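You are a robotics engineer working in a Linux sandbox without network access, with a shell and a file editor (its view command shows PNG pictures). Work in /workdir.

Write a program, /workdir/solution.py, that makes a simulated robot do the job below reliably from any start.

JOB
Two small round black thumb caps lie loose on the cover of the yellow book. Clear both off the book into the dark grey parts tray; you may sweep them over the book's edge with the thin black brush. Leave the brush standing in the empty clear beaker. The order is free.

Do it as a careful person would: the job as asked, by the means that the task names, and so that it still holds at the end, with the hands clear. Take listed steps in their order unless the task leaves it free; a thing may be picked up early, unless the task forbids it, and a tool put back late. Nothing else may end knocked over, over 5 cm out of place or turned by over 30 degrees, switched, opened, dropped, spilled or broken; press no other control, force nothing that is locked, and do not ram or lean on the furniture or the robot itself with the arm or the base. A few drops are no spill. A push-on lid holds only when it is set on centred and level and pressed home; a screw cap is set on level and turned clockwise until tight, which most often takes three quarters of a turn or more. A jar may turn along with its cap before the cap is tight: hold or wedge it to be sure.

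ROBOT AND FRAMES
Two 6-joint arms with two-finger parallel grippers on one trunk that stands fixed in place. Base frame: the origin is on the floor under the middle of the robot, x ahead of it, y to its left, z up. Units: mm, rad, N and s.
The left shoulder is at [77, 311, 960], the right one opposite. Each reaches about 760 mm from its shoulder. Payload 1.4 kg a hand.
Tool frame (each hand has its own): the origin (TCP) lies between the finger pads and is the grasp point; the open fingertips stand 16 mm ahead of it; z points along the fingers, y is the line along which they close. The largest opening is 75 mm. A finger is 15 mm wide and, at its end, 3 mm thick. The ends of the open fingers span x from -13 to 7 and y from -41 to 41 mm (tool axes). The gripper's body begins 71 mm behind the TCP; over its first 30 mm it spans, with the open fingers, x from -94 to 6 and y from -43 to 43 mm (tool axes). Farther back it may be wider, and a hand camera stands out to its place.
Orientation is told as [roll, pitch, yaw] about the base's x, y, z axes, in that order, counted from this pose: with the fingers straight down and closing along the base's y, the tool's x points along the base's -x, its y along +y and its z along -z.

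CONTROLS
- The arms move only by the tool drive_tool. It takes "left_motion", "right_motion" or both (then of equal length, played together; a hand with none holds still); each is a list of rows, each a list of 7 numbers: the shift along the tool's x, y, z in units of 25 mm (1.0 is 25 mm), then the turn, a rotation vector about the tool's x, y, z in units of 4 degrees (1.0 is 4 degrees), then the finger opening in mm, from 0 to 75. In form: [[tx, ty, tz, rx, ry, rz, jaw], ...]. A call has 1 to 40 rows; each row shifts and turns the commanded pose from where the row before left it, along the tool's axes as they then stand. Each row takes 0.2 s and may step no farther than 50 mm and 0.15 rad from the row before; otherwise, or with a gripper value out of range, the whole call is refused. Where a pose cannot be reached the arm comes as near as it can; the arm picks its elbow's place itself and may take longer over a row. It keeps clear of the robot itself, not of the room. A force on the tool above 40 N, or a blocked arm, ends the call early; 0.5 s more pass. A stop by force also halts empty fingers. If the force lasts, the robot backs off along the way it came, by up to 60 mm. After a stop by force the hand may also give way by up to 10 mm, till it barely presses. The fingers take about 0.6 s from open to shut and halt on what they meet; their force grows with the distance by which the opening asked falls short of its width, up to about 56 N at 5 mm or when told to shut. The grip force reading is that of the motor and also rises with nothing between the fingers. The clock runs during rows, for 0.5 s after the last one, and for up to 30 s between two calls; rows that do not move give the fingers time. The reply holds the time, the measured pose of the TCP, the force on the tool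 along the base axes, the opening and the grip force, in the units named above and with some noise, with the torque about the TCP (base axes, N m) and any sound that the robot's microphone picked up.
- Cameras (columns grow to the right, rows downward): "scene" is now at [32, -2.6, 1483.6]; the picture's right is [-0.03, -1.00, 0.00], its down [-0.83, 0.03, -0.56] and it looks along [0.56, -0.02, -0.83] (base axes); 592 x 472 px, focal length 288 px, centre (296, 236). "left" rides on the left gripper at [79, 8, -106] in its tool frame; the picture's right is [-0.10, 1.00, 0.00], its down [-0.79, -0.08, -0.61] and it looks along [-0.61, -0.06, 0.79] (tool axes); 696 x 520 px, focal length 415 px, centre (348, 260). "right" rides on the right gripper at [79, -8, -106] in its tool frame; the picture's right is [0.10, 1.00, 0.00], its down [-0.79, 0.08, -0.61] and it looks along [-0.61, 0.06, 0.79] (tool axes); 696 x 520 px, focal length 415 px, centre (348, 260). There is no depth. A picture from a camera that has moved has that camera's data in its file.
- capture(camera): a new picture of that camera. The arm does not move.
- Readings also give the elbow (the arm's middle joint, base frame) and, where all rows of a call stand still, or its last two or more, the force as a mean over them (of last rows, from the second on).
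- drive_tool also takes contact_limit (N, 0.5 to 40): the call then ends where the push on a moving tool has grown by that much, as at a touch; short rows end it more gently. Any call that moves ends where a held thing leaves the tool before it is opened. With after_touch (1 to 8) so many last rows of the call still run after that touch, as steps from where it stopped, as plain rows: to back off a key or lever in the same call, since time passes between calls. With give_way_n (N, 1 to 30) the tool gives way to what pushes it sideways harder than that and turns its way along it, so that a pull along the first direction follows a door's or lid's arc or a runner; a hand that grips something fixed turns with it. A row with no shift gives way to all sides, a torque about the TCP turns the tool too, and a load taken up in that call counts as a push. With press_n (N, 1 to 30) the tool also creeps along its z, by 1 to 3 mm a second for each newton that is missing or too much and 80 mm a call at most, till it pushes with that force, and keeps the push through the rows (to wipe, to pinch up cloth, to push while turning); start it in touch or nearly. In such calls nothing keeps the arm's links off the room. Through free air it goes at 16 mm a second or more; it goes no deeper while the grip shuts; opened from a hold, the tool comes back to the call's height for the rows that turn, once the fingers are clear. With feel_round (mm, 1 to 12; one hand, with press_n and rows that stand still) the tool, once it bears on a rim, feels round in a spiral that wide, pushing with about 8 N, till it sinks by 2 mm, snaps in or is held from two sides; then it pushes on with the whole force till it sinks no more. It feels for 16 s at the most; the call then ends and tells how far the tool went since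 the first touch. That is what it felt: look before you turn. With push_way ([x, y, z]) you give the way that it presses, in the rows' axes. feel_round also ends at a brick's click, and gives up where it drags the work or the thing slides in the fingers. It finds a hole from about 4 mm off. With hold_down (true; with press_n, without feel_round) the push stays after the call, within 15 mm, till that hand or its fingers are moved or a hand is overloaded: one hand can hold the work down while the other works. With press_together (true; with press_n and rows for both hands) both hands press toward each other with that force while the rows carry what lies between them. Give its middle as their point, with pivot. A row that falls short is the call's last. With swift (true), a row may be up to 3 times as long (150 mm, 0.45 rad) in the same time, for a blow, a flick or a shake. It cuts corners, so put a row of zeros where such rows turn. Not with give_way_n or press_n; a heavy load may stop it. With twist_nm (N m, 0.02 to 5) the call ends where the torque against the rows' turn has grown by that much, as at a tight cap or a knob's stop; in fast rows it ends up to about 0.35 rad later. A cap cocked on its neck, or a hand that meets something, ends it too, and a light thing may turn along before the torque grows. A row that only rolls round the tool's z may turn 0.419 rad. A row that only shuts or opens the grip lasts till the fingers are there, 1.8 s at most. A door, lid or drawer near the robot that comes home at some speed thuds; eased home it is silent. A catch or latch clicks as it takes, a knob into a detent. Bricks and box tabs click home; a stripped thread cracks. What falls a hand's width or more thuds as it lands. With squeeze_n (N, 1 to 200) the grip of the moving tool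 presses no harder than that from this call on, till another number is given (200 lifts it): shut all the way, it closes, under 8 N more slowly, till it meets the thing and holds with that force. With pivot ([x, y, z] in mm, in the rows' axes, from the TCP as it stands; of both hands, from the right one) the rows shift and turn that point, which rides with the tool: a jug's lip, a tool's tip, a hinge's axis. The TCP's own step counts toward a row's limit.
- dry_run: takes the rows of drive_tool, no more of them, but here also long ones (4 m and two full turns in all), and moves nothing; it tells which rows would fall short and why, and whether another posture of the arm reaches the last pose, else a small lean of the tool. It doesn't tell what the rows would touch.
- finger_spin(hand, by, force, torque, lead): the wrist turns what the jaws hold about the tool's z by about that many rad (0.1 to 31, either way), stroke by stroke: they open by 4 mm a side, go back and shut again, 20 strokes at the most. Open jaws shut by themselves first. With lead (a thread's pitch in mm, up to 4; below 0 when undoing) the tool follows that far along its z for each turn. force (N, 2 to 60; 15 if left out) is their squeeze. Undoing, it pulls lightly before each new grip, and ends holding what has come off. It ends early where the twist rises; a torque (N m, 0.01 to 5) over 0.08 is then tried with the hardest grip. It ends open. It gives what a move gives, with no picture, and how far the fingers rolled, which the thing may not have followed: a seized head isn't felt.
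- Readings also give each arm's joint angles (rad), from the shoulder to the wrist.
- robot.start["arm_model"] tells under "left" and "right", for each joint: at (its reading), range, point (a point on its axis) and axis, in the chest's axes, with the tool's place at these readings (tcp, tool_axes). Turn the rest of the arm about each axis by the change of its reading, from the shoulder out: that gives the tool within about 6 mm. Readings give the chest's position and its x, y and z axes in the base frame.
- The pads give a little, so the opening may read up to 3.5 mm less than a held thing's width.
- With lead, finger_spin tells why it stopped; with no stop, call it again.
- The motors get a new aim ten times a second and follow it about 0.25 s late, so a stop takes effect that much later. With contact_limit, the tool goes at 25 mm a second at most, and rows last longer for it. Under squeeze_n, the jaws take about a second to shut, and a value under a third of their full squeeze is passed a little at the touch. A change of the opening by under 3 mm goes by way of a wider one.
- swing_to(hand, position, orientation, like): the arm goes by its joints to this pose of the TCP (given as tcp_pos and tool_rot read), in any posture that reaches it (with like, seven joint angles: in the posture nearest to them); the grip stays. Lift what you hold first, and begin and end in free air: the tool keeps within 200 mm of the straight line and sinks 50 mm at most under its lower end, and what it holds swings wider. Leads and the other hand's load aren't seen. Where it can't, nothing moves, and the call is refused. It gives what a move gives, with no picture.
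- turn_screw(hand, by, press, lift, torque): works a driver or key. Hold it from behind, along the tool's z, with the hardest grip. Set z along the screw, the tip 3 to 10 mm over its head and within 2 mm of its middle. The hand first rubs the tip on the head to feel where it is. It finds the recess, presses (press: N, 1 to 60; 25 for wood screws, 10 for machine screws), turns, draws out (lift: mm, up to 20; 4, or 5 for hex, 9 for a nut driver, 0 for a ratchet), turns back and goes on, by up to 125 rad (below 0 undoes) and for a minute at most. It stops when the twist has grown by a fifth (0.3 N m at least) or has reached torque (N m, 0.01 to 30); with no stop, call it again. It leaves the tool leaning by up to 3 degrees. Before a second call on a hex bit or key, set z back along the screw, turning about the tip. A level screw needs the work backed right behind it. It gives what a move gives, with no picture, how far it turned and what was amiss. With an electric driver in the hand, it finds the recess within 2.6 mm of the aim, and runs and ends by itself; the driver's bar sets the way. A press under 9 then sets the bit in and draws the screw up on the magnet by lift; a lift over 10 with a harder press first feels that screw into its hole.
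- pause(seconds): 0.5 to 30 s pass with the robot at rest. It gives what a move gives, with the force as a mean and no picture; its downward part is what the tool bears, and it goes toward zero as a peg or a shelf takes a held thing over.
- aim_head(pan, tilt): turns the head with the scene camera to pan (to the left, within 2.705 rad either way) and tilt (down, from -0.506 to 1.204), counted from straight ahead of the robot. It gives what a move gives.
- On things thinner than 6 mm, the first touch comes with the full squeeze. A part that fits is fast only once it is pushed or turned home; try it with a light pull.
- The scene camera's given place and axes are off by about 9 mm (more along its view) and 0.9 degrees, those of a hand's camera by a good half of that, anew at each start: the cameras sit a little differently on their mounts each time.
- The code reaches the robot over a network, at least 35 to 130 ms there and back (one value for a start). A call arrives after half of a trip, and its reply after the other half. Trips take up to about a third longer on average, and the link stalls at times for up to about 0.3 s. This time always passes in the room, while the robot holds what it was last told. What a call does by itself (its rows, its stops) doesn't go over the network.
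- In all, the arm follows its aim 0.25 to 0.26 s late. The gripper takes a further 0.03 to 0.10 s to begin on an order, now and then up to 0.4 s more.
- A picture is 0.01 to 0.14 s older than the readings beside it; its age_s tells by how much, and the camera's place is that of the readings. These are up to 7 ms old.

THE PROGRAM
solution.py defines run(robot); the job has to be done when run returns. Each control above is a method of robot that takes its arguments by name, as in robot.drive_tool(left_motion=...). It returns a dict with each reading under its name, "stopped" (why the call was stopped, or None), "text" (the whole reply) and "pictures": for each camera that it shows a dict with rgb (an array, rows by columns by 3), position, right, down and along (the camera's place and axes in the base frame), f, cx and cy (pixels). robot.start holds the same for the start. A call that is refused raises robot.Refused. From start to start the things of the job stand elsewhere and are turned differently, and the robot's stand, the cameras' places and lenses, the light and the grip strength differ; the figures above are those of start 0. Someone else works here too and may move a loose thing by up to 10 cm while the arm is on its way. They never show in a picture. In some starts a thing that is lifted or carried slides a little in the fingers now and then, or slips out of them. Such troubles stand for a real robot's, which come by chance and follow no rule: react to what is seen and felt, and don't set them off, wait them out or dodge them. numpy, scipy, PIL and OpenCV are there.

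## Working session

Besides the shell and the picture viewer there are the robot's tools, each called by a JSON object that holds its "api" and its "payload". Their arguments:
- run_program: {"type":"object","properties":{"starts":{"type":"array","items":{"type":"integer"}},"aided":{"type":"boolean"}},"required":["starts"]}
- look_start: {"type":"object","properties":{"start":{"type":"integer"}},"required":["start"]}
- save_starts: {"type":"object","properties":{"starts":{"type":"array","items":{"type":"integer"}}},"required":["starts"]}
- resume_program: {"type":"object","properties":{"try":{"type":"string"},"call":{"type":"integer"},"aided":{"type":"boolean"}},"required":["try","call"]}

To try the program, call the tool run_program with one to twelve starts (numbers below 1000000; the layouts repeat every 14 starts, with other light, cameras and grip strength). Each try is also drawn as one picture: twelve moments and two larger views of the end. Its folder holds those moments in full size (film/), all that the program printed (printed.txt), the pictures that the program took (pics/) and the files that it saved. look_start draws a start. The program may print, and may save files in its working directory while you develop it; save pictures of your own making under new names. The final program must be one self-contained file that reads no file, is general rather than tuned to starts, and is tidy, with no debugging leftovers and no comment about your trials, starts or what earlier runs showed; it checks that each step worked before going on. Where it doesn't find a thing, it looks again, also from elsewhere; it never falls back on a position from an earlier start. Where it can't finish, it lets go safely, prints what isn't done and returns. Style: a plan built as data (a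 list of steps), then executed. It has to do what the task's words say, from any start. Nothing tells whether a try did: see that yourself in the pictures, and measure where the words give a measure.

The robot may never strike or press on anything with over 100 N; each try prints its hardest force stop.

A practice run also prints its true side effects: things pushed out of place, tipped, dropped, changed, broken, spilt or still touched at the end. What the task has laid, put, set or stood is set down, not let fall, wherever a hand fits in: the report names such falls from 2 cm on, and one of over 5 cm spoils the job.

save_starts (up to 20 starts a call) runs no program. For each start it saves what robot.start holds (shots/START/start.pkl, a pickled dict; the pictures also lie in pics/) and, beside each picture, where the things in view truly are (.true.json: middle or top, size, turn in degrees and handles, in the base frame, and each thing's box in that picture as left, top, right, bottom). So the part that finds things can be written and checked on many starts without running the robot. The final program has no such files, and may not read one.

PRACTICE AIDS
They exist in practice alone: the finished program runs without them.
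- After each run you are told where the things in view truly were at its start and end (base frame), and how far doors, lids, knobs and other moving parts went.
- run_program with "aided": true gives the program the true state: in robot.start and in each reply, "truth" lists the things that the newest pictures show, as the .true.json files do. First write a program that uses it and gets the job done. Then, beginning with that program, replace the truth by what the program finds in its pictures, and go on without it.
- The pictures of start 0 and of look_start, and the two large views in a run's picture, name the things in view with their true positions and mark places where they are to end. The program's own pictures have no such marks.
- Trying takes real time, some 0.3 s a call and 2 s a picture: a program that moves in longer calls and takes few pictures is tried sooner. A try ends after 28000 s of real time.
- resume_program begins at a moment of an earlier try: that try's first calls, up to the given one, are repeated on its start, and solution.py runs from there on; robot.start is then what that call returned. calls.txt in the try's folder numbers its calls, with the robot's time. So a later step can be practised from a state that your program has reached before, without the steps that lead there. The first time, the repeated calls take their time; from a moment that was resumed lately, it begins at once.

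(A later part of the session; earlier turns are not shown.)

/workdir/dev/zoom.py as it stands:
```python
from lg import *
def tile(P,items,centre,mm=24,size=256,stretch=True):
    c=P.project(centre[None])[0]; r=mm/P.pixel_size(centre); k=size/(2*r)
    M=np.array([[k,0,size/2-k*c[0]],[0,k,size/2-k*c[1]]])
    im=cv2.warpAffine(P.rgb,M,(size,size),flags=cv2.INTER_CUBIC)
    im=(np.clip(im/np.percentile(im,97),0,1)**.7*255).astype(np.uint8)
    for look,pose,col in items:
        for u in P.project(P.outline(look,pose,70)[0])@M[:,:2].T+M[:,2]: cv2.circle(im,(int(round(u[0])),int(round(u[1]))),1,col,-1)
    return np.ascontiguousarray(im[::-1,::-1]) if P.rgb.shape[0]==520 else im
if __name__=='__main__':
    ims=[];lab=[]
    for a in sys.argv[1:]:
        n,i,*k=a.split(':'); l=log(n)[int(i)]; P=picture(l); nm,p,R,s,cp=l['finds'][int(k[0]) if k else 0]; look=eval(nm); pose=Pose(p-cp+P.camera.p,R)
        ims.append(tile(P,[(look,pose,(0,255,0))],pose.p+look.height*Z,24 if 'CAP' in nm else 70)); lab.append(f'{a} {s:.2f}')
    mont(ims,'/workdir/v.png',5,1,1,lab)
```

```bash
cd /workdir && cat src/70_job.py
```

```text
# ---------------------------------------------------------------- the robot at its job

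PARK = {hand: Pose(np.array([280.0, 450 * side, 1000]), tool_axes(0, 0.3))
        for hand, side in SIDE.items()}
LIFT = 26.0                                     # how far a thing is raised from where it lay
CLEAR_HEIGHT = TABLE_Z + BEAKER_HEIGHT + 15     # over all things of the job
OTHER = {"left": "right", "right": "left"}
# Ways to see the table: the head's pan and tilt, or a hand and the y that it looks at.
OVERVIEWS = [("scene", (-0.1, 0.45)), ("scene", (0.3, 0.55)), ("scene", (-0.45, 0.55)),
             ("scene", (0.0, 0.85)), ("right", -180), ("left", 100)]


class Camera:
    """Takes pictures, put right for its colour cast and for how it sits on its mount."""

    def __init__(self, robot, name, arm=None):
        self.robot, self.name, self.arm = robot, name, arm
        self.gain, self.mount_error = np.full(3, 1 / 128), np.zeros(3)
        self.axes, self.calibrated = np.eye(3), False

    def picture(self):
        shot = self.robot.capture(camera=self.name)["pictures"][self.name]
        picture = Picture(shot, self.gain, self.mount_error)
        self.axes = picture.camera.R
        if self.arm and self.calibrated:
            picture.wobble = 3.5 * DEG
            picture.cover(self.arm.pose, hand_shape(self.arm.width))
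        return picture

    def calibrate(self):
        picture = self.picture()
        if self.arm:
            self.mount_error += find_mount_error(picture, self.arm.pose, self.arm.width)
        self.gain *= table_gain(picture)
        self.calibrated = True


class Job:
    """The robot with what it knows of the table, and the actions and checks of the plan."""

    def __init__(self, robot):
        self.robot = robot
        self.arms = {hand: Arm(robot, hand) for hand in SIDE}
        self.cameras = {name: Camera(robot, name, self.arms.get(name)) for name in (*SIDE, "scene")}
        self.layout = Layout()
        self.surveyed = None        # the layout as it was surveyed, while that can be trusted
        self.grip = None            # how the thing in hand was taken
        self.held = None            # its pose in tool axes
        self.brush_look = BRUSH_LOOK
        self.landmark = None        # where the hands saw the tray
        self.misses = Counter()     # each hand's tries since it last took hold of something
        self.setbacks = 0

    # ---- looking

    def park(self, hand):
        arm = self.arms[hand]
        if not self.parked(hand):
            arm.travel(PARK[hand], self.layout)
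        if arm.opening < 75:
            arm.set_fingers(75)

    def parked(self, hand):
        return np.linalg.norm(self.arms[hand].pose.p - PARK[hand].p) < 25

    def park_both(self):
        for hand in SIDE:
            self.park(hand)

    def hands_clear(self):
        return all(map(self.parked, SIDE))

    def calibrate_cameras(self):
        self.robot.aim_head(pan=0.0, tilt=0.8)
        for camera in self.cameras.values():
            if not camera.calibrated:
                if camera.arm and self.setbacks:
                    camera.arm.travel(Pose(PARK[camera.name].p + [30, 0, 30],
                                           tool_axes(0, 0.3 + 0.1 * self.setbacks)), self.layout)
                camera.calibrate()

    def cameras_calibrated(self):
        return all(camera.calibrated for camera in self.cameras.values())

    def aim_hand(self, hand, target, distance, heading=None):
        """Bring an open hand's camera to bear on a target."""
        arm, other = self.arms[hand], self.arms[OTHER[hand]]
        arm.travel(viewpoint(self.layout, hand, other, target, distance, heading), self.layout)
        if arm.opening < 75:
            arm.set_fingers(75)

    def survey(self, *names):
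        """Find the things afresh, looking from more places until the named ones are found."""
        self.park_both()
        layout, guesses = Layout(beaker_filled=self.layout.beaker_filled), [self.layout.beaker]
        for count in range(len(OVERVIEWS)):
            camera, aim = OVERVIEWS[(self.setbacks % 4 + count) % len(OVERVIEWS)]
            if camera == "scene":
                self.robot.aim_head(pan=aim[0], tilt=aim[1])
            else:
                self.aim_hand(camera, WORK_MIDDLE + aim * Y, 470)
            picture = self.cameras[camera].picture()
            guesses.append(find_things(picture, layout, self.layout).get("beaker"))
            self.park_both()
            if all(getattr(layout, name) for name in names):
                break
        if "beaker" in names and not layout.beaker:
            layout.beaker = self.seek_beaker([guess for guess in guesses if guess])
        self.layout = self.surveyed = layout

    def look_at_beaker(self, camera, beaker):
        """A camera's picture of the beaker, and the best match for its rim there."""
        if camera in SIDE:
            self.park(OTHER[camera])
            self.aim_hand(camera, beaker.p + 50 * Z, 350)
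        picture = self.cameras[camera].picture()
        return picture, find_near(picture, BEAKER_LOOK, beaker, 50)

    def seek_beaker(self, guesses):
        """Where both hands see the clear beaker, looking from close by at its likely places."""
        while guesses:
            left, right = (self.look_at_beaker(hand, guesses[0])[1] for hand in SIDE)
            self.park_both()
            places = np.array([left.upright.p[:2], right.upright.p[:2]])
            if left.score + right.score > 0.6 and np.linalg.norm(places[0] - places[1]) < 60:
                return Pose(np.r_[places.mean(axis=0), TABLE_Z])
            guesses = [guess for guess in guesses if np.linalg.norm(guess.p - guesses[0].p) > 30]
        return None

    def require(self, *names):
        for name in names:
            if not getattr(self.layout, name):
                raise Setback(f"no {name} in sight")

    def look_at_tray(self, hand, distance, reach):
        """A hand's picture of the book and the tray, and the tray's pose as it shows there."""
        self.require("book", "tray")
        self.park(OTHER[hand])
        self.aim_hand(hand, (self.layout.book.p + self.layout.tray.p) / 2, distance)
        picture = self.cameras[hand].picture()
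        tray = find_tray(picture, self.layout.tray, reach)
        if tray.score < 0.45:
            raise Setback("the tray is not where it was")
        return picture, tray.pose

    def align_head(self):
        """Correct the head camera by where both hands see the tray from close by."""
        self.survey("book", "tray")
        right, left = (self.look_at_tray(hand, 320, 90)[1].p for hand in ("right", "left"))
        if np.linalg.norm((right - left)[:2]) > 50:
            raise Setback("the hands see the tray in different places")
        shift = ((right + left) / 2 - self.layout.tray.p) * [0.85, 0.85, 0]
        head = self.cameras["scene"]
        head.mount_error += shift @ head.axes
        self.layout = self.layout.shifted(shift)
        self.landmark = self.layout.tray

    def head_aligned(self):
        if not self.landmark:
            return False
        self.survey("book", "tray", "beaker")
        self.require("tray")
        return np.linalg.norm(self.layout.tray.p - self.landmark.p) < 20

    # ---- holding

    def choose(self, grips):
        """The easiest grip, if there is one; a hand that keeps missing gives way to the other."""
        grip = easiest(replace(grip, cost=grip.cost + self.misses[grip.hand] ** 2 / 2)
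                       for grip in grips)
        if grip:
            self.misses[grip.hand] += 1
        return grip

    def grasp(self, grip, widths, squeeze, shape):
        """Shut the fingers on a thing whose points are given in its own frame, and lift it."""
        arm = self.arms[grip.hand]
        arm.set_fingers(0, squeeze_n=squeeze)
        if not widths[0] < arm.width < widths[1]:
            arm.set_fingers(arm.width + 25)
            raise Setback("the fingers missed")
        held = arm.pose.inverse() @ grip.thing
        held.p[1] = 0
        arm.load = np.array([swivelled(held, angle * DEG).outward(shape) for angle in (0, -25, 25)])
        self.grip, self.held = replace(grip, tool=arm.pose), held
        self.misses.clear()
        arm.lift_off(LIFT, self.layout)

    def release(self, retreat=STANDOFF * Z):
        arm = self.arms[self.grip.hand]
        arm.load, self.grip = NO_LOAD, None
        arm.set_fingers(max(arm.width + 12, CAP_RELEASE))
        arm.slide(arm.pose + retreat)

    def put_back(self):
        """Set the thing in hand down where it was taken from."""
        arm, tool = self.arms[self.grip.hand], self.grip.tool
        if arm.width > EMPTY_WIDTH:
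            self.park(OTHER[arm.hand])
            if self.layout.clearance(arm.pose.outward(arm.load[0])) < 0:
                arm.rise(CLEAR_HEIGHT)
            arm.travel(tool + LIFT * Z, self.layout, GENTLE, ample=20)
            arm.settle(tool + 6 * Z, 3)
            arm.slide(tool, SLOW)
        self.release()

    def put_down(self):
        """Set the thing in hand down on whatever is under it."""
        arm = self.arms[self.grip.hand]
        try:
            if arm.width > EMPTY_WIDTH:
                arm.touch_down(arm.pose, 300)
        finally:
            self.release()

    def recover(self):
        """After a setback: empty the hands safely, draw them back and doubt what was seen."""
        self.setbacks, self.surveyed = self.setbacks + 1, None
        for empty_hand in [self.put_back] * 3 + [self.put_down] * 2:
            try:
                if self.grip:
                    empty_hand()
                for arm in self.arms.values():
                    arm.rise(CLEAR_HEIGHT)
                return self.park_both()
            except Setback as setback:
                print(f"While drawing back: {setback}")

    # ---- the caps

    def caps_in_tray(self):
        """Look for both caps, from more places if need be; tell whether they are in the tray."""
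        if not self.surveyed:
            self.survey("book", "tray", "beaker")
        layout, caps = self.layout, []
        first, second = sorted(("right", "left") if self.setbacks % 2 else SIDE, key=self.parked)
        for hand, distance, widely in ((first, 320, False), (second, 320, True),
                                       (second, 450, True), (first, 400, True)):
            picture, tray = self.look_at_tray(hand, distance, distance / 6)
            picture.camera = layout.tray @ tray.inverse() @ picture.camera
            seen = find_caps_in_tray(picture, layout.tray)
            for cap in seen:
                picture.cover(cap, CAP_LOOK.parts)
            seen += islice(find_loose_caps(picture, layout, widely), 2 - len(seen))
            caps = max(caps, seen, key=len)
            if len(caps) == 2:
                break
        layout.caps = caps
        return sum(map(layout.in_tray, caps)) == 2

    def take_cap(self):
        """Close in on a loose cap, measuring it anew on the way down, and lift it."""
        loose = [cap for cap in self.layout.caps if not self.layout.in_tray(cap)]
        if not loose:
            raise Setback("a thumb cap is not in sight")
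        grip = self.choose(grip for cap in loose for grip in cap_grips(self.layout, cap))
        if not grip:
            raise Setback("no hand can take a cap to the tray")
        arm, camera, cap = self.arms[grip.hand], self.cameras[grip.hand], grip.thing
        self.park(OTHER[grip.hand])
        arm.opening = CAP_OPENING
        arm.travel(cap_standoff(grip.tool), self.layout)
        self.layout.caps = [other for other in self.layout.caps if other is not cap]

        picture = camera.picture()
        nearby = 1 + sum(np.linalg.norm(other.p - cap.p) < 80 for other in self.layout.caps)
        on_book = outside_rectangle(self.layout.book, BOOK, cap.p) < 5
        matches = find_caps(picture, lambda look: find_near(picture, look, cap, 45, look.yaws),
                            0.52 if on_book else 0.4)
        seen = min(islice(matches, nearby), key=lambda match: np.linalg.norm(match.pose.p - cap.p),
                   default=None)
        if not seen or np.linalg.norm((seen.pose.p - cap.p) * [1, 1, 1.6]) > 45:
            raise Setback("the cap is not where it was")
        self.layout = self.layout.shifted(seen.upright.p - cap.p)
        tips = (CAP_TIP_HEIGHT if seen.look is CAP_LOOK else 5) * Z
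        tool = fingertips_at(seen.upright.p + tips, grip.tool.R)
        for height in (22, 0, 0):
            arm.settle(tool + height * Z, 3 if height else 1.5)
            seen = find_near(camera.picture(), seen.look, seen.pose, 8)
            if seen.score < 0.33:
                raise Setback("the cap is not where it was")
            tool = fingertips_at(seen.upright.p + tips, tool.R)
            if np.linalg.norm(arm.pose.inward(tool.p) * [1, 0.6, 1]) < 2.7:
                break
        self.grasp(replace(grip, thing=seen.upright), (12, 29), 25, lathed((CAP_RADIUS, 0)))

    def set_cap_in_tray(self):
        """Carry the cap low over the tray, measure the tray from there and set the cap down."""
        hand, foot, tilt = self.grip.hand, self.held.p, np.arccos(-self.grip.tool.R[2, 2])
        arm = self.arms[hand]
        place, _ = cap_place(self.layout, hand, foot, tilt)
        arm.travel(tray_lookout(self.layout, hand, place), self.layout, GENTLE, ample=10)
        picture = self.cameras[hand].picture()
        picture.cover(arm.pose @ self.held, CAP_LOOK.parts, 16)
        tray = find_tray(picture, self.layout.tray, 45)
        if tray.score < 0.34:
            raise Setback("the tray is not where it was")
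        self.layout = replace(self.layout.shifted(tray.upright.p - self.layout.tray.p),
                              tray=tray.upright)
        place, cost = cap_place(self.layout, hand, foot, tilt)
        if not np.isfinite(cost):
            raise Setback("no place in the tray can be reached")
        arm.slide(place + STANDOFF * Z)
        arm.settle(place + 10 * Z, 2.5)
        arm.slide(place, SLOW)
        self.release()

    # ---- the brush

    def brush_in_beaker(self):
        """Tell whether two cameras see the brush standing in the beaker."""
        self.survey("beaker")
        self.require("beaker")
        layout, witnesses = self.layout, 0
        for camera in ("scene", "right", "left"):
            picture, rim = self.look_at_beaker(camera, layout.beaker)
            witnesses += rim.score > 0.2 and find_standing_brush(picture, rim.pose).score > 0.42
            if witnesses == 2 or layout.brush and not (witnesses or layout.beaker_filled):
                break
        layout.beaker_filled = witnesses > 0
        return witnesses == 2

    def nudge_brush(self):
        """Turn the brush on the table by pushing one end aside with shut fingers."""
        nudge = easiest(brush_nudges(self.layout))
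        if not nudge:
            raise Setback("no hand reaches the brush")
        arm = self.arms[nudge.hand]
        self.park(OTHER[nudge.hand])
        arm.opening = 0
        arm.travel(nudge.tool + STANDOFF * Z, self.layout)
        arm.settle(nudge.tool + 20 * Z, 3)
        arm.touch_down(nudge.tool, 35)
        arm.slide(arm.pose + nudge.push - 2 * Z, SLOW)

    def take_brush(self):
        """Find the brush's ends, pinch it near one of them off the table, and lift it."""
        if not (self.layout.brush and self.layout.tray):
            self.survey("beaker", "brush", "tray")
        self.require("beaker", "brush")
        brush = self.layout.brush
        hand = "left" if brush.p[1] > 100 else "right"
        across = brush.R[:, 1] * np.sign(brush.R[:, 1] @ (brush.p - shoulder(hand)))
        self.park(OTHER[hand])
        self.aim_hand(hand, brush.p, 290, bearing(across))
        seen = find_lying_brush(self.cameras[hand].picture(), brush)
        if seen.score < 0.62:
            raise Setback("the brush is not where it was")
        drift = (seen.upright.p - brush.p) * [1, 1, 0]
        brush = Pose(brush.p + drift * ramp(np.linalg.norm(drift), 15, 50), seen.upright.R)
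        self.brush_look = seen.look
        self.layout = replace(self.layout, brush=brush, beaker_filled=False)
        grip = self.choose(brush_grips(self.layout))
        if not grip:
            self.nudge_brush()
            raise Setback("the brush lay awkwardly and had to be turned first")
        arm = self.arms[grip.hand]
        self.park(OTHER[grip.hand])
        arm.opening = BRUSH_OPENING
        arm.travel(grip.tool + BRUSH_STANDOFF * Z, self.layout)

        picture, held = self.cameras[grip.hand].picture(), grip.tool.inverse() @ grip.thing
        seen = find_brush_under_hand(picture, seen.look, brush + (seen.pose.p - brush.p) / 2, held)
        if seen.score < 0.35:
            raise Setback("the brush is not where it was")
        felt = set_down(picture, seen, brush.p[2])
        arm.slide(felt @ held.inverse() + 40 * Z)
        for height in (20, 10):
            arm.settle(felt @ held.inverse() + height * Z, 3)
            arm.touch_down(felt @ held.inverse(), 35)
            felt = set_down(picture, seen, arm.pose.outward(finger_points(0))[:, 2].min())
            if np.linalg.norm((felt @ held.inverse()).p - arm.pose.p) < 7:
                break
        self.layout = replace(self.layout.shifted(felt.p - brush.p), brush=None)
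        self.grasp(replace(grip, thing=felt), (3.5, 19), 200, np.vstack(self.brush_look.parts))

    def sight_brush(self, arm):
        """By the head and the free hand: how far the brush is off the beaker, and has swivelled."""
        views = [(self.cameras["scene"].picture(), self.surveyed.beaker),
                 (self.cameras[OTHER[arm.hand]].picture(), None)]
        return find_brush_miss(views, self.brush_look, arm.pose, self.held, self.layout.beaker)

    def line_up_brush(self, arm):
        """Hold the brush upright over the beaker, by sight; give the tool's pose with it inside."""
        over = None
        for _ in range(6):
            if not over:
                over, inside, cost = brush_place(self.layout, arm.hand, self.held)
                if not np.isfinite(cost):
                    raise Setback("the beaker cannot be reached")
                arm.travel(over, self.layout, GENTLE)
                self.aim_hand(OTHER[arm.hand], self.layout.beaker.p, 450, SIDE[arm.hand] * 60 * DEG)
            arm.settle(over, 3)
            sighting = self.sight_brush(arm)
            if not sighting:
                raise Setback("the brush is not seen over the beaker")
            miss, swivel = sighting
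            if abs(swivel) > 10 * DEG:
                self.held, over = swivelled(self.held, swivel), None
                continue
            self.layout.beaker, over, inside = self.layout.beaker - miss, over - miss, inside - miss
            if not np.isfinite(strain(arm.hand, over, inside)):
                over = None
            elif np.linalg.norm(miss) < 8:
                return inside
        raise Setback("the brush does not line up with the beaker")

    def stand_brush_in_beaker(self):
        """Lower the brush into the beaker, see that it is in there and let it go."""
        arm = self.arms[self.grip.hand]
        inside = self.line_up_brush(arm)
        self.layout.beaker_filled = True
        arm.settle(inside + 14 * Z, 3)
        sighting = self.sight_brush(arm)
        if sighting and np.linalg.norm(sighting[0][:2]) > BEAKER_RADIUS:
            raise Setback("the brush went down beside the beaker")
        arm.slide(inside, SLOW)
        self.release(60 * Z - 30 * inside.R[:, 2])


# ---------------------------------------------------------------- the plan

@dataclass
class Step:
    """Something that is to hold, how to tell, and the actions that bring it nearer."""
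    goal: str
    holds: Callable
    actions: list
    attempts: int


PLAN = [
    Step("cameras calibrated", Job.cameras_calibrated, [Job.park_both, Job.calibrate_cameras], 4),
    Step("head camera in line with the hands", Job.head_aligned, [Job.align_head], 3),
    Step("both thumb caps in the tray", Job.caps_in_tray, [Job.take_cap, Job.set_cap_in_tray], 8),
    Step("brush standing in the beaker", Job.brush_in_beaker,
         [Job.take_brush, Job.stand_brush_in_beaker], 9),
    Step("both thumb caps in the tray", Job.caps_in_tray, [Job.take_cap, Job.set_cap_in_tray], 4),
    Step("hands clear", Job.hands_clear, [Job.park_both], 3),
]


def carry_out(job, step):
    """Act until the step's goal is seen to hold or its attempts are used up."""
    for attempts_left in range(step.attempts, -1, -1):
        try:
            if step.holds(job):
                return True
            for action in step.actions if attempts_left else []:
                action(job)
        except Setback as setback:
            print(f"Setback on the way to '{step.goal}': {setback}")
            job.recover()
    return False


def run(robot):
    job = Job(robot)
    outcome = {step.goal: carry_out(job, step) for step in PLAN}
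    for goal, done in outcome.items():
        print(f"{'Done' if done else 'NOT done'}: {goal}")
```

```bash
cd /workdir && cat src/10_head.py src/60_find.py
```

```text
"""Put both thumb caps into the parts tray and stand the brush in the beaker.

The head camera finds the things roughly. Before each grip and each release the
hand's own camera measures the target again, so that the arm's errors cancel.
Lengths are in mm and angles in rad, in the base frame unless noted.
"""
from collections import Counter
from copy import copy
from dataclasses import dataclass, field, replace
from functools import partial
from itertools import islice, product
from typing import Callable

import cv2
import numpy as np
from scipy.ndimage import correlate1d, maximum_filter1d
from scipy.spatial import ConvexHull, KDTree
from scipy.spatial.transform import Rotation

X, Y, Z = np.eye(3)
DEG = np.pi / 180

# The things: sizes as length, width and height.
TABLE_Z = 750.0
NOTEBOOK = (210.0, 155.0, 13.0)
BOOK = (178.0, 112.0, 22.0)
TRAY = (110.0, 80.0, 16.0)
TRAY_WALL, TRAY_FLOOR = 2.0, 1.5
CAP_RADIUS, CAP_HEIGHT = 12.5, 18.0
BRUSH = (138.0, 14.0, 17.0)
BEAKER_RADIUS, BEAKER_HEIGHT, BEAKER_FLOOR = 35.5, 95.0, 4.0
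STACK_Z = TABLE_Z + NOTEBOOK[2]


class Setback(Exception):
    """A step did not work out; the job is looked at again and retried."""


# ---------------------------------------------------------------- geometry

def turn(axis, angle):
    """Rotation matrices about a unit axis; axis and angle may be arrays."""
    return Rotation.from_rotvec(np.asarray(angle, float)[..., None] * axis).as_matrix()


def tool_axes(heading, tilt):
    """Tool axes with a level closing line, the fingers tilted towards the heading."""
    return turn(Z, heading) @ turn(Y, np.pi - np.asarray(tilt))


def unit(vector):
    return vector / np.linalg.norm(vector, axis=-1, keepdims=True)


def bearing(vector):
    return np.arctan2(vector[..., 1], vector[..., 0])


def grid(*ranges):
    """All combinations of the given values, one array for each range."""
    return [a.ravel() for a in np.meshgrid(*ranges, indexing="ij")]


@dataclass
class Pose:
    """One rigid frame or an array of them. A thing's origin is the middle of its foot."""
    p: np.ndarray
    R: np.ndarray = field(default_factory=lambda: np.eye(3))

    def __matmul__(self, other):
        return Pose(self.p + (self.R @ other.p[..., None])[..., 0], self.R @ other.R)

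    def __add__(self, shift):
        return Pose(self.p + shift, self.R)

    def __sub__(self, shift):
        return Pose(self.p - shift, self.R)

    def __getitem__(self, index):
        return Pose(self.p[index], self.R[index])

    def inverse(self):
        back = np.swapaxes(self.R, -1, -2)
        return Pose(-(back @ self.p[..., None])[..., 0], back)

    def outward(self, points):
        """Points of this frame in the base frame."""
        return points @ np.swapaxes(self.R, -1, -2) + self.p[..., None, :]

    def inward(self, points):
        """Points of the base frame in this frame."""
        return (points - self.p) @ self.R

    def levelled(self):
        return Pose(self.p, turn(Z, bearing(self.R[:, 0])))


# ---------------------------------------------------------------- finding the things

WORK_MIDDLE, WORK_EXTENT = np.array([610.0, 0.0, TABLE_Z]), (190, 460)


def table_gain(picture):
    """The colour gains that give the bare table its known colour."""
    spots = WORK_MIDDLE + np.column_stack(grid(*[range(-e, e, 8) for e in WORK_EXTENT], [0]))
    red, green, blue = colours = np.array([sample(channel, picture.project(spots))
                                           for channel in cv2.split(picture.rgb)])
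    bare = (picture.shows(spots) & (red > 0.5) & (green > 0.6 * red) & (green < 0.87 * red)
            & (blue > 0.75 * green))
    return TABLE_COLOUR / np.median(colours[:, bare], axis=1) if bare.sum() > 100 else np.ones(3)


def find_mount_error(picture, tool, opening):
    """How far a hand camera sits from its given place, judged by the fingertips it shows."""
    tips = Look([(FINGERTIP + opening / 2 * Y) * [1, side, 1] for side in (-1, 1)])
    poses = [tool + step * unit(tool.p - picture.camera.p) for step in range(-20, 21, 4)]
    seen = picture.find(tips, poses, 14, doubt=np.r_[[20] * 3, [0.4 * DEG] * 3])
    if seen.score < 0.45:
        raise Setback("a hand camera does not show its fingertips")
    return (tool.p - seen.pose.p) @ picture.camera.R


def set_down(picture, match, height):
    """A match's pose, moved along the line of sight until it rests level at a height."""
    rise, pose = match.look.height, match.upright
    return Pose(picture.at_height(pose.p + rise * Z, height + rise) - rise * Z, pose.R)


def resting_place(picture, layout, match):
    """The place nearest to a match, on its line of sight, where something holds it up."""
    levels = np.cumsum([layout.table, NOTEBOOK[2], TRAY_FLOOR, BOOK[2] - TRAY_FLOOR])
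    places = [set_down(picture, match, level) for level in levels]
    return min(places, key=lambda place: (
        not layout.support(place.p, -10) - 1 < place.p[2] < layout.support(place.p, 10) + 1,
        np.linalg.norm(place.p - match.pose.p)))


def find_anywhere(picture, look, middle, extent):
    """The best match in an area for a thing that rests at the height of its middle."""
    tile = np.linalg.norm(middle - picture.camera.p) / 4
    counts = np.ceil(2 * np.array(extent) / tile)
    steps = [(np.arange(n) * 2 + 1 - n) * e / n for n, e in zip(counts, extent)]
    poses = [Pose(middle + [x, y, 0], turn(Z, yaw)) for x, y, yaw in product(*steps, look.yaws)]
    return picture.find(look, poses, max(extent / counts), plane=(X, Y))


def find_near(picture, look, pose, reach, yaws=(0.0,)):
    """The best match for a thing within reach of a pose, turned by one of the yaws."""
    away = 0.05 * (pose.p + look.height * pose.R[:, 2] - picture.camera.p)
    count = round(reach / np.linalg.norm(away))
    poses = [Pose(pose.p + step * away, pose.R @ turn(Z, yaw))
             for step, yaw in product(range(-count, count + 1), yaws)]
    return picture.find(look, poses, reach)


def find_tray(picture, tray, reach):
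    """The best match for the tray near its known pose; the book may hide a part of it."""
    picture = picture.masked(cv2.erode(picture.channels["not_yellow"], np.ones((9, 9))))
    return find_near(picture, TRAY_LOOK, tray, reach, np.array([-5, 0, 5]) * DEG)


def find_things(picture, layout, earlier):
    """Add to the layout what it lacks, as far as a picture of the whole table shows it.

    A fainter match will do for a thing that is still where the earlier layout has it.
    Gives the likeliest place of each thing that it looked for in vain.
    """
    guesses = {}

    def find(name, look, least_score, height, middle=WORK_MIDDLE, extent=WORK_EXTENT):
        if not getattr(layout, name):
            match = find_anywhere(picture, look, np.r_[middle[:2], height], extent)
            pose, before = set_down(picture, match, height), getattr(earlier, name)
            unmoved = before and np.linalg.norm(pose.p - before.p) < 40
            if match.score > least_score * (0.65 if unmoved else 1):
                setattr(layout, name, pose)
            else:
                guesses[name] = pose

    find("beaker", BEAKER_LOOK, 0.42, TABLE_Z)
    find("brush", BRUSH_LOOK, 0.66, TABLE_Z)
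    find("book", BOOK_LOOK, 0.55, STACK_Z)
    if layout.book:
        find("tray", TRAY_LOOK, 0.6, STACK_Z, layout.book.p, (210, 210))
        for pose, look in ((layout.book, BOOK_LOOK), (layout.tray, TRAY_LOOK)):
            if pose:
                picture.cover(pose, look.parts, 1)
        find("notebook", NOTEBOOK_LOOK, 0.12, TABLE_Z, layout.book.p, (70, 70))
    if layout.brush:
        layout.brush = resting_place(picture, layout, Match(BRUSH_LOOK, layout.brush, 1))
    return guesses


def find_caps(picture, find, least_score):
    """One cap after another, however it lies; find gives the best match for a look."""
    for _ in range(5):
        match = find(CAP_LOOK)
        if match.score < 0.75:
            tumbled = best_of(map(find, CAP_LOOKS[1:]))
            match = best_of([match, replace(tumbled, score=0.85 * tumbled.score)])
        if match.score < least_score:
            return
        picture.cover(match.pose, match.look.parts, round(1 + 2 / picture.pixel_size(match.pose.p)))
        yield match


def find_caps_in_tray(picture, tray):
    """The caps that stand out against the part of the tray's floor that is in view."""
    for height in (TRAY_FLOOR, TRAY[2]):
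        inner = block(TRAY[0] - 8, TRAY[1] - 8, height, height, 6)
        picture = picture.masked(picture.silhouette(tray.outward(inner)))

    def find(look):
        return best_of(picture.search(look, tray @ Pose(TRAY_FLOOR * Z, turn(Z, yaw)), 44,
                                      (tray.R[:, 0], 0.66 * tray.R[:, 1])) for yaw in look.yaws)

    return [match.upright for match in islice(find_caps(picture, find, 0.24), 2)]


def find_loose_caps(picture, layout, widely):
    """The caps on the book, then also those around it, short of the parts behind the tray."""
    book, tray = layout.book, layout.tray
    areas = [(book.p + BOOK[2] * Z, (110, 110), 10, 22),
             ((book.p + tray.p) / 2 - [60, 0, 7], (160, 330), np.inf, 55)]
    if layout.brush:
        picture.cover(layout.brush, BRUSH_LOOK.parts, 15)
    for middle, extent, off_book, off_height in areas[:1 + widely]:
        view = copy(picture)
        find = partial(find_anywhere, view, middle=middle, extent=extent)
        for match in find_caps(view, find, 0.55):
            place = resting_place(view, layout, match)
            if (outside_rectangle(book, BOOK, place.p) < off_book
                    and abs(place.p[2] - match.pose.p[2]) < off_height
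                    and place.p[0] < tray.p[0] + 75 and not layout.in_tray(place)):
                picture.cover(match.pose, match.look.parts, 6)
                yield place


def find_lying_brush(picture, brush):
    """The best match for the brush near its known pose, either way round and on any side."""
    yaws = np.add.outer([0, 180], [-6, -3, 0, 3, 6]).ravel() * DEG
    match = find_near(picture, BRUSH_LOOK, brush, 50, yaws)
    if match.score < 0.8:
        rolled = best_of(find_near(picture, look, brush, 50, yaws) for look in ROLLED_BRUSH_LOOKS)
        match = best_of([match, replace(rolled, score=0.93 * rolled.score)])
    return match


def brush_end(look, end, length):
    """The look of only so much of the brush, from its head's end (1) or its handle's (-1)."""
    limit = BRUSH[0] / 2 - length
    return replace(look, parts=[part + np.outer(np.maximum(limit - end * part[:, 0], 0), end * X)
                                for part in look.parts if max(end * part[:, 0]) > limit + 10])


def find_brush_under_hand(picture, look, brush, held):
    """The best match for the brush from just over it, where its far end may be out of view."""
    if brush_tip(held)[1][0] > 0:
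        look = brush_end(look, -np.sign(held.p @ held.R[:, 0]), 65)
    return find_near(picture, look, brush, 25, np.arange(-6, 7, 3) * DEG)


def find_held_brush(picture, look, tool, held):
    """The best match for the free part of a held brush, which may have swivelled."""
    poses = [tool @ swivelled(held, angle * DEG) for angle in range(-40, 41, 4)]
    reach = 40 + picture.wobble * np.linalg.norm(tool.p - picture.camera.p)
    look = brush_end(replace(STICK_LOOK, parts=look.parts), np.sign(held.p @ held.R[:, 0]), 104)
    picture.single_out_slim(tool.p)
    return picture.find(look, poses, reach, doubt=np.r_[[20] * 3, [5 * DEG] * 3])


def find_standing_brush(picture, beaker):
    """The best match for the brush's shaft, leaning from the beaker's floor to its rim."""
    poses = []
    for towards, lean in product(FULL_TURN[::2], np.arange(2, 35, 4) * DEG):
        axes = turn(Z, towards) @ turn(Y, lean)
        out = BEAKER_RADIUS - 5 - (BEAKER_HEIGHT - BEAKER_FLOOR) * np.tan(lean)
        poses.append(beaker @ Pose(turn(Z, towards) @ [out, 0, BEAKER_FLOOR], axes))
    picture.single_out_slim(beaker.p)
    return picture.find(STICK_LOOK, poses, 5)


def find_brush_miss(views, look, tool, held, beaker):
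    """How far a held brush's tip is off its aim at the beaker, and how far it has swivelled.

    A view is a picture and, for a camera that has stood still, where it saw the beaker before
    the hand came in the way. At least one of the views has to show the beaker now.
    """
    tip, way = brush_tip(held)
    swing = tool.R @ np.cross(Y, way)
    shifts = list(np.diag([0.17, 0.17, 0.28, 0])[:3])     # what no picture shows stays as it is
    swivels, beaker_seen = [(0.3, 0)], False
    for picture, before in views:
        brush = find_held_brush(picture, look, tool, held)
        seen = brush.pose @ held.inverse() @ Pose(tip)
        drift = seen.p - (tool @ Pose(tip)).p
        expected = beaker + picture.across(seen.p) @ drift
        rim = find_near(picture, BEAKER_LOOK, expected, 50)
        surprise = np.linalg.norm(picture.across(rim.pose.p) @ (rim.upright.p - expected.p))
        place = before
        if rim.score > (0.42 if before else 0.22 + surprise / 400):
            place, beaker_seen = rim.upright, True
        if brush.score > 0.53 and place:
            miss = drift - picture.across(place.p + BEAKER_HEIGHT * Z) @ (place.p - beaker.p)
            sight = unit(seen.p - picture.camera.p)
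            aside = unit(np.cross(sight, seen.R @ way))
            lengthwise = 0.5 * ramp(brush.score, 0.45, 0.75) * np.cross(sight, aside)
            shifts += [np.r_[axis, axis @ miss] for axis in (aside, lengthwise)]
            swivels.append((aside @ swing, -aside @ tool.R @ way))
    if len(swivels) == 1 or not beaker_seen:
        return None
    return least_squares(np.array(shifts)), least_squares(np.array(swivels)).item()


def least_squares(equations):
    """The best solution of linear equations, each a row with its right side last."""
    return np.linalg.pinv(equations[:, :-1]) @ equations[:, -1]
```

```bash
cd /workdir && cat src/30_plan.py; cat dev/raw.py; cat dev/t_miss.py; cat dev/x_test.py; cat mkdev
```

```text
# ---------------------------------------------------------------- free space

# A finger in tool axes: x, z and the thickness there.
FINGER = np.array([(6, 16, 3), (-5, 16, 3), (7, 8, 5), (-13, 8, 5), (7, 0, 6), (-20, 0, 6),
                   (7, -10, 10), (-30, -10, 10), (7, -20, 14), (-39, -20, 14), (7, -32, 21),
                   (-52, -32, 21), (7, -45, 29), (-30, -45, 29), (-72, -42, 29), (-94, -49, 29),
                   (7, -66, 29), (-94, -66, 29)], float)
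HAND_BODY = np.vstack([
    np.column_stack(grid([-94, -60, -27, 7], [-47, -16, 16, 47], [-60, -85])),
    np.column_stack(grid([-74, -44, -14], [-28, 28], [-120, -160, -200])),
    np.column_stack(grid([5, 25, 45, 65], [0], [-111, -121])),
    np.column_stack(grid([-11, 11], [-19, 0, 19], [-11, 11])) @ turn(Y, 38 * DEG) + [85, 0, -114],
])
HAND_CAMERA = np.array([79.0, 0.0, -106.0])


def finger_points(opening):
    x, z, thickness = FINGER.T
    return np.vstack([np.column_stack([x, side * (opening / 2 + depth * thickness), z])
                      for side, depth in product((-1, 1), (0, 1))])


def hand_shape(opening):
    """The convex parts of a hand that its own camera sees."""
    fingers = np.split(finger_points(opening), 2)
    return [HAND_BODY[:32]] + [f[side * (f[:, 2] + 10) >= 0] for f in fingers for side in (-1, 1)]


def outside_rectangle(pose, size, points):
    """Level distance of points from a thing's outline, negative within it."""
    excess = np.abs(pose.inward(points)[..., :2]) - np.array(size[:2]) / 2
    return np.linalg.norm(np.maximum(excess, 0), axis=-1) + np.minimum(excess.max(axis=-1), 0)


def outside_circle(pose, radius, points):
    return np.linalg.norm((points - pose.p)[..., :2], axis=-1) - radius


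@dataclass
class Layout:
    """Where the things were last seen; None for what was not."""
    notebook: Pose = None
    book: Pose = None
    tray: Pose = None
    beaker: Pose = None
    brush: Pose = None
    caps: list = field(default_factory=list)
    table: float = TABLE_Z
    beaker_filled: bool = False

    def shifted(self, shift):
        """The same layout as an arm reads it whose readings are off by a shift."""
        moved = {name: pose + shift for name, pose in vars(self).items() if isinstance(pose, Pose)}
        return replace(self, caps=[cap + shift for cap in self.caps], table=self.table + shift[2],
                       **moved)

    def in_tray(self, cap):
        return outside_rectangle(self.tray, TRAY, cap.p) < -3

    def support(self, point, margin=0):
        """The height of what a thing at this place would rest on."""
        for pose, size, top in ((self.book, BOOK, BOOK[2]), (self.tray, TRAY, TRAY_FLOOR),
                                (self.notebook, NOTEBOOK, NOTEBOOK[2])):
            if pose is not None and outside_rectangle(pose, size, point) < margin:
                return pose.p[2] + top
        return self.table

    def clearance(self, points):
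        """The least distance of each set of points from the table and the things."""
        solids = [(outside_circle(cap, CAP_RADIUS, points), cap.p[2] + CAP_HEIGHT)
                  for cap in self.caps]
        for pose, size in ((self.notebook, NOTEBOOK), (self.book, BOOK), (self.brush, BRUSH)):
            if pose is not None:
                solids.append((outside_rectangle(pose, size, points), pose.p[2] + size[2]))
        if self.tray is not None:
            edge = outside_rectangle(self.tray, TRAY, points)
            solids.append((np.maximum(edge, -edge - TRAY_WALL), self.tray.p[2] + TRAY[2]))
        if self.beaker is not None:
            extra = 30 * self.beaker_filled
            solids.append((outside_circle(self.beaker, BEAKER_RADIUS + 3 + extra / 2, points),
                           self.beaker.p[2] + BEAKER_HEIGHT + extra))
        least = points[..., 2] - self.table
        for aside, top in solids:
            above = points[..., 2] - top
            least = np.minimum(least, np.hypot(np.maximum(aside, 0), np.maximum(above, 0))
                               + np.minimum(np.maximum(aside, above), 0))
        return least.min(axis=-1)

    def crowding(self, tool, opening, floor=-np.inf):
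        """A cost for a hand near the things; its fingers may come down to the floor height."""
        fingers = tool.outward(finger_points(opening))
        fingers[..., 2] = np.maximum(fingers[..., 2], floor + 10)
        return (tightness(self.clearance(fingers), 1, 10)
                + tightness(self.clearance(tool.outward(HAND_BODY)), 5, 25))


def tightness(gap, least, ample):
    return np.where(gap >= least, 4 * (np.maximum(ample - gap, 0) / (ample - least)) ** 2, np.inf)


def cheapest(cost, dearer_cost, count=600):
    """Add a dearer cost to the most promising candidates; give the best one's index and cost."""
    short = np.argsort(cost)[:count]
    total = cost[short] + dearer_cost(short)
    return short[np.argmin(total)], total.min()


# ---------------------------------------------------------------- grips and places

CAP_OPENING, CAP_RELEASE, BRUSH_OPENING = 44.0, 31.0, 36.0
CAP_TIP_HEIGHT = 9.0          # fingertips over an upright cap's foot: they take its top disc
BRUSH_HOLD = 52.0             # from the brush's middle to the fingers
STANDOFF, BRUSH_STANDOFF = 50.0, 65.0


@dataclass
class Grip:
    """A way to take a thing: the hand, its pose and what speaks against it."""
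    hand: str
    tool: Pose
    thing: Pose
    cost: float


@dataclass
class Nudge:
    """A way to push a thing along the table: the hand, its first pose and its shift."""
    hand: str
    tool: Pose
    push: np.ndarray
    cost: float


def easiest(ways):
    """The grip or nudge that costs least, or None if none is possible."""
    possible = (way for way in ways if np.isfinite(way.cost))
    return min(possible, key=lambda way: way.cost, default=None)


def fingertips_at(point, axes):
    """Tool poses whose fingertips stand on a point, their pads above it."""
    ends = axes @ np.array([[6.0, -5.0], [0.0, 0.0], [16.0, 16.0]])
    pad = axes @ np.array([0.0, 0.0, 11.0])
    pad[..., 2] = ends[..., 2, :].min(axis=-1)
    return Pose(point - pad, axes)


def cap_standoff(tool):
    """The pose before a grip on a cap: over it, and so far back that the camera has it in view."""
    return tool + 35 * Z - 25 * tool.R[..., 2]


def cap_place(layout, hand, held, taken_tilt):
    """The best tool pose to set a cap down in the tray; held is its foot in tool axes."""
    tray = layout.tray
    along, across = grid(np.arange(-32, 33, 8.0), np.arange(-16, 17, 8.0))
    spots = tray.outward(np.column_stack([along, across, np.full_like(along, TRAY_FLOOR)]))
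    room = -outside_rectangle(tray, TRAY, spots) - TRAY_WALL
    for cap in layout.caps:
        room = np.minimum(room, outside_circle(cap, CAP_RADIUS, spots))
    spot_cost = tightness(room - CAP_RADIUS, 3, 16)
    if not any(map(layout.in_tray, layout.caps)):
        far = unit((tray.p - shoulder(hand)) * [1, 1, 0])
        spot_cost = spot_cost + np.maximum(16 - (spots - tray.p) @ far, 0) / 12
    spot, swing, lean = grid(np.arange(len(spots)), np.arange(-60, 61, 10) * DEG,
                             np.arange(-12, 21, 4) * DEG)
    axes = tool_axes(bearing(tray.p - shoulder(hand)) + swing, taken_tilt + lean)
    foot = spots[spot] + np.outer(CAP_RADIUS * np.abs(np.sin(lean)), Z)
    tool = Pose(foot - axes @ held, axes)
    cost = (spot_cost[spot] + strain(hand, tool, tool + STANDOFF * Z)
            + swing ** 2 + (lean / (14 * DEG)) ** 2)
    best, total = cheapest(cost, lambda i: layout.crowding(tool[i], CAP_RELEASE, tray.p[2]))
    return tool[best], total


def cap_grips(layout, cap):
    """Grips on a cap, rated also by how well the same hand can set it down in the tray."""
    layout = replace(layout, caps=[other for other in layout.caps if other is not cap])
    swing = np.arange(-70, 71, 10) * DEG
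    for hand, tilt in product(SIDE, np.arange(12, 57, 4) * DEG):
        axes = tool_axes(bearing(cap.p - shoulder(hand)) + swing, np.full_like(swing, tilt))
        tool = fingertips_at(cap.p + CAP_TIP_HEIGHT * Z, axes)
        cost = (strain(hand, tool, cap_standoff(tool)) + swing ** 2 + 2 * tilt ** 2
                + layout.crowding(tool, CAP_OPENING, cap.p[2]))
        if np.isfinite(cost.min()):
            best = tool[np.argmin(cost)]
            yield Grip(hand, best, cap,
                       cost.min() + cap_place(layout, hand, best.inward(cap.p), tilt)[1])


def tray_lookout(layout, hand, place):
    """A tool pose over a place in the tray, drawn back so that the camera sees the whole tray."""
    back = np.arange(0, 81, 10.0)
    shifts = STANDOFF * Z - np.outer(back, unit(place.R @ (Z - X) * [1, 1, 0]))
    tool = Pose(place.p + shifts, np.tile(place.R, (len(back), 1, 1)))
    corners = layout.tray.outward(np.column_stack(grid([-1, 1], [-1, 1], [1])) * TRAY / 2)
    unseen = np.maximum(place.inward(corners)[:, 0].max() - shifts @ place.R[:, 0] - 55, 0)
    return tool[np.argmin((unseen / 15) ** 2 + back / 100 + strain(hand, tool)
                          + layout.crowding(tool, CAP_RELEASE))]


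def brush_tip(held):
    """The end of a held brush that is far from the fingers, and the way to it, in tool axes."""
    way = held.R[:, 0] * np.sign(held.p @ held.R[:, 0])
    return held.p + BRUSH[0] / 2 * way + 3 * held.R[:, 2], way


def swivelled(held, angle):
    """A held thing's pose after it has turned about the line along which the fingers close."""
    pad = Pose(12 * Z)
    return pad @ Pose(np.zeros(3), turn(Y, angle)) @ pad.inverse() @ held


def brush_place(layout, hand, held):
    """Tool poses over and in the beaker for a brush whose pose is given in tool axes.

    The brush goes in leaning, nearly as it will rest. The wrist keeps to its own side,
    so that the head and the other hand see the beaker.
    """
    tip, way = brush_tip(held)
    lean, towards, spin, drop = grid(np.array([3, 8, 13, 18]) * DEG, np.arange(0, 360, 30) * DEG,
                                     np.arange(0, 360, 10) * DEG, [3, 6, 9, 12])
    slant = turn(turn(Z, towards) @ X, lean)
    axes = slant @ turn(Z, spin) @ turn(Y, np.pi - np.arctan2(way[0], way[2]))
    down = axes @ way
    depth = BEAKER_HEIGHT - BEAKER_FLOOR
    inside = Pose(layout.beaker.p + np.outer(BEAKER_FLOOR + drop, Z) - axes @ tip
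                  + depth / 2 * (down / -down[:, 2:] + Z), axes)
    over = Pose(layout.beaker.p + (BEAKER_HEIGHT + 30) * Z - axes @ tip, axes)
    outward = np.cross(Z, unit(layout.beaker.p * [1, 1, 0])) * SIDE[hand]
    hiding = np.maximum(90 - (inside.p - axes @ WRIST_TO_TCP) @ outward, 0) / 45
    cost = strain(hand, inside, over) + (lean / (8 * DEG) - 1.5) ** 2 + hiding ** 2
    best, total = cheapest(cost, lambda i: layout.crowding(inside[i], CAP_RELEASE)
                           + ((drop[i] - 3) / 7) ** 2)
    return over[best], inside[best], total


def brush_grips(layout):
    """Grips near an end of the lying brush; those that stand it bristles up are preferred."""
    brush, layout = layout.brush, replace(layout, brush=None)
    roll = np.arange(-10, 11, 5) * DEG
    for hand, end, facing, tilt in product(SIDE, (-1, 1), (-1, 1), np.arange(-15, 51, 5) * DEG):
        way = end * brush.R[:, 0]
        tool = fingertips_at(brush.p + BRUSH_HOLD * way,
                             turn(way, roll) @ tool_axes(bearing(facing * way), tilt))
        cost = (strain(hand, tool, tool + BRUSH_STANDOFF * Z) + 1.5 * (1 - end)
                + (roll / (4.5 * DEG)) ** 2 + layout.crowding(tool, BRUSH_OPENING, brush.p[2]))
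        if np.isfinite(cost.min()):
            best = tool[np.argmin(cost)]
            yield Grip(hand, best, brush,
                       cost.min() + brush_place(layout, hand, best.inverse() @ brush)[2])


def brush_nudges(layout):
    """Pushes with shut fingers that turn the brush, rated also by how well it can then be taken."""
    brush, others = layout.brush, replace(layout, brush=None)
    swing, tilt = grid(np.arange(-70, 71, 10) * DEG, np.arange(10, 56, 5) * DEG)
    for end, side in product((-1, 1), repeat=2):
        spin = turn(Z, end * side * 34 * DEG)
        turned = brush @ Pose(37 * end * (spin @ X - X), spin)
        then = min([grip.cost for grip in brush_grips(replace(layout, brush=turned))]
                   + [turned.p[0] / 20])
        push = 85 * side * brush.R[:, 1]
        for hand in SIDE:
            tool = fingertips_at(brush.p + brush.R @ [42 * end, -30 * side, 0],
                                 tool_axes(bearing(brush.p - shoulder(hand)) + swing, tilt))
            stages = [tool + share * push for share in (0, 0.5, 1)]
            cost = (strain(hand, tool + STANDOFF * Z, *stages) + swing ** 2 + 4 * tilt ** 2
                    + sum(others.crowding(stage, 0, brush.p[2]) for stage in stages))
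            yield Nudge(hand, tool[np.argmin(cost)], push, cost.min() + then)


from lg import *
import json
def shot(run,name):
    c=json.load(open(f'{path(run)}/pics/{name}.json')); c={k:np.array(v) if isinstance(v,list) else v for k,v in c.items()}
    c['rgb']=cv2.imread(f'{path(run)}/pics/{name}.png')[...,::-1]; return c
def rawpic(run,name):
    cam=name.split('_')[1]; first={'left':'003_left','right':'004_right','scene':'005_scene'}[cam]
    g=np.full(3,1/128); g=g*table_gain(Picture(shot(run,first),g,np.zeros(3)))
    P=Picture(shot(run,name),g,np.zeros(3)); P.wobble=0 if cam=='scene' else 3.5*DEG
    return P
from zoom import *
import glob
from multiprocessing import Pool
def one(a):
    n,i=a; L=log(n); l=L[i]; h,t,c=l['grip']; held=Pose(*t).inverse()@Pose(*c); tool=Pose(*l['arms'][h][:2]); B=layout(l).beaker
    B0=layout([x for x in L[:i] if x['tag']=='take_brush'][-1]).beaker
    r=find_brush_miss([(picture(L[i]),B0),(picture(L[i+1]),None)],BRUSH_LOOK,tool,held,B)
    tb=(truth(l,'antistatic brush') or truth(L[i+1],'antistatic brush'))[0]; tg=truth(l,'beaker') or truth(L[i+1],'beaker')
    w=tool@held; true=np.array(tb['centre'])-(w.p+8*w.R[:,2])-(np.array(tg[0]['top'])-[0,0,4]-B.p)
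    if not r: return 999,f'{n[9:]}:{i} none'
    tip=brush_tip(held)[0]; h2=swivelled(held,r[1]); true=true+tool.R@((brush_tip(h2)[0]-h2.p)-(tip-held.p))
    e=r[0]-true
    return np.linalg.norm(e[:2]),f"{n[9:]}:{i} true {true} err {e} sw {round(r[1]/DEG)}"
if __name__=='__main__':
    np.set_printoptions(precision=0)
    jobs=[(os.path.basename(d),i) for pat in sys.argv[1:] for d in sorted(glob.glob('/workdir/runs/'+pat)) for i,l in enumerate(log(os.path.basename(d))) if l['tag']=='sight_brush' and l['cam']=='scene']
    r=sorted(Pool(2).map(one,jobs)); print(len(r),'median',r[len(r)//2][0]); print(*[x[1] for x in r[-10:]],sep='\n')

_F = dict(nudge=1, cap=1, brush=1)
_bg0 = brush_grips
def brush_grips(layout):
    if _F['nudge']:
        _F['nudge'] = 0
        return iter(())
    return _bg0(layout)
_travel0 = Arm.travel
def _travel(self, goal, layout, *a, **k):
    names = [f.name for f in _tb.extract_stack()]
    rng = np.random.default_rng(int(abs(self.robot.start['left_tcp_pos'][0] * 1000 + self.robot.start['right_tcp_pos'][1] * 10)))
    if 'set_cap_in_tray' in names and _F['cap']:
        _F['cap'] = 0
        _travel0(self, goal + np.r_[rng.uniform(-60, -20), rng.uniform(-30, 0), 10], layout, *a, **k)
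        self.set_fingers(30); self.set_fingers(0)
    if names[-2] == 'line_up_brush' and _F['brush']:
        _F['brush'] = 0
        _travel0(self, goal + np.r_[-85, rng.uniform(-40, 0), 0], layout, *a, **k)
        self.set_fingers(30); self.set_fingers(0)
    return _travel0(self, goal, layout, *a, **k)
Arm.travel = _travel
#!/bin/sh
cd /workdir && ./mk && cat src/*.py dev/wrap.py $1 > solution.py && python3 -c "import ast;ast.parse(open('solution.py').read())"
```

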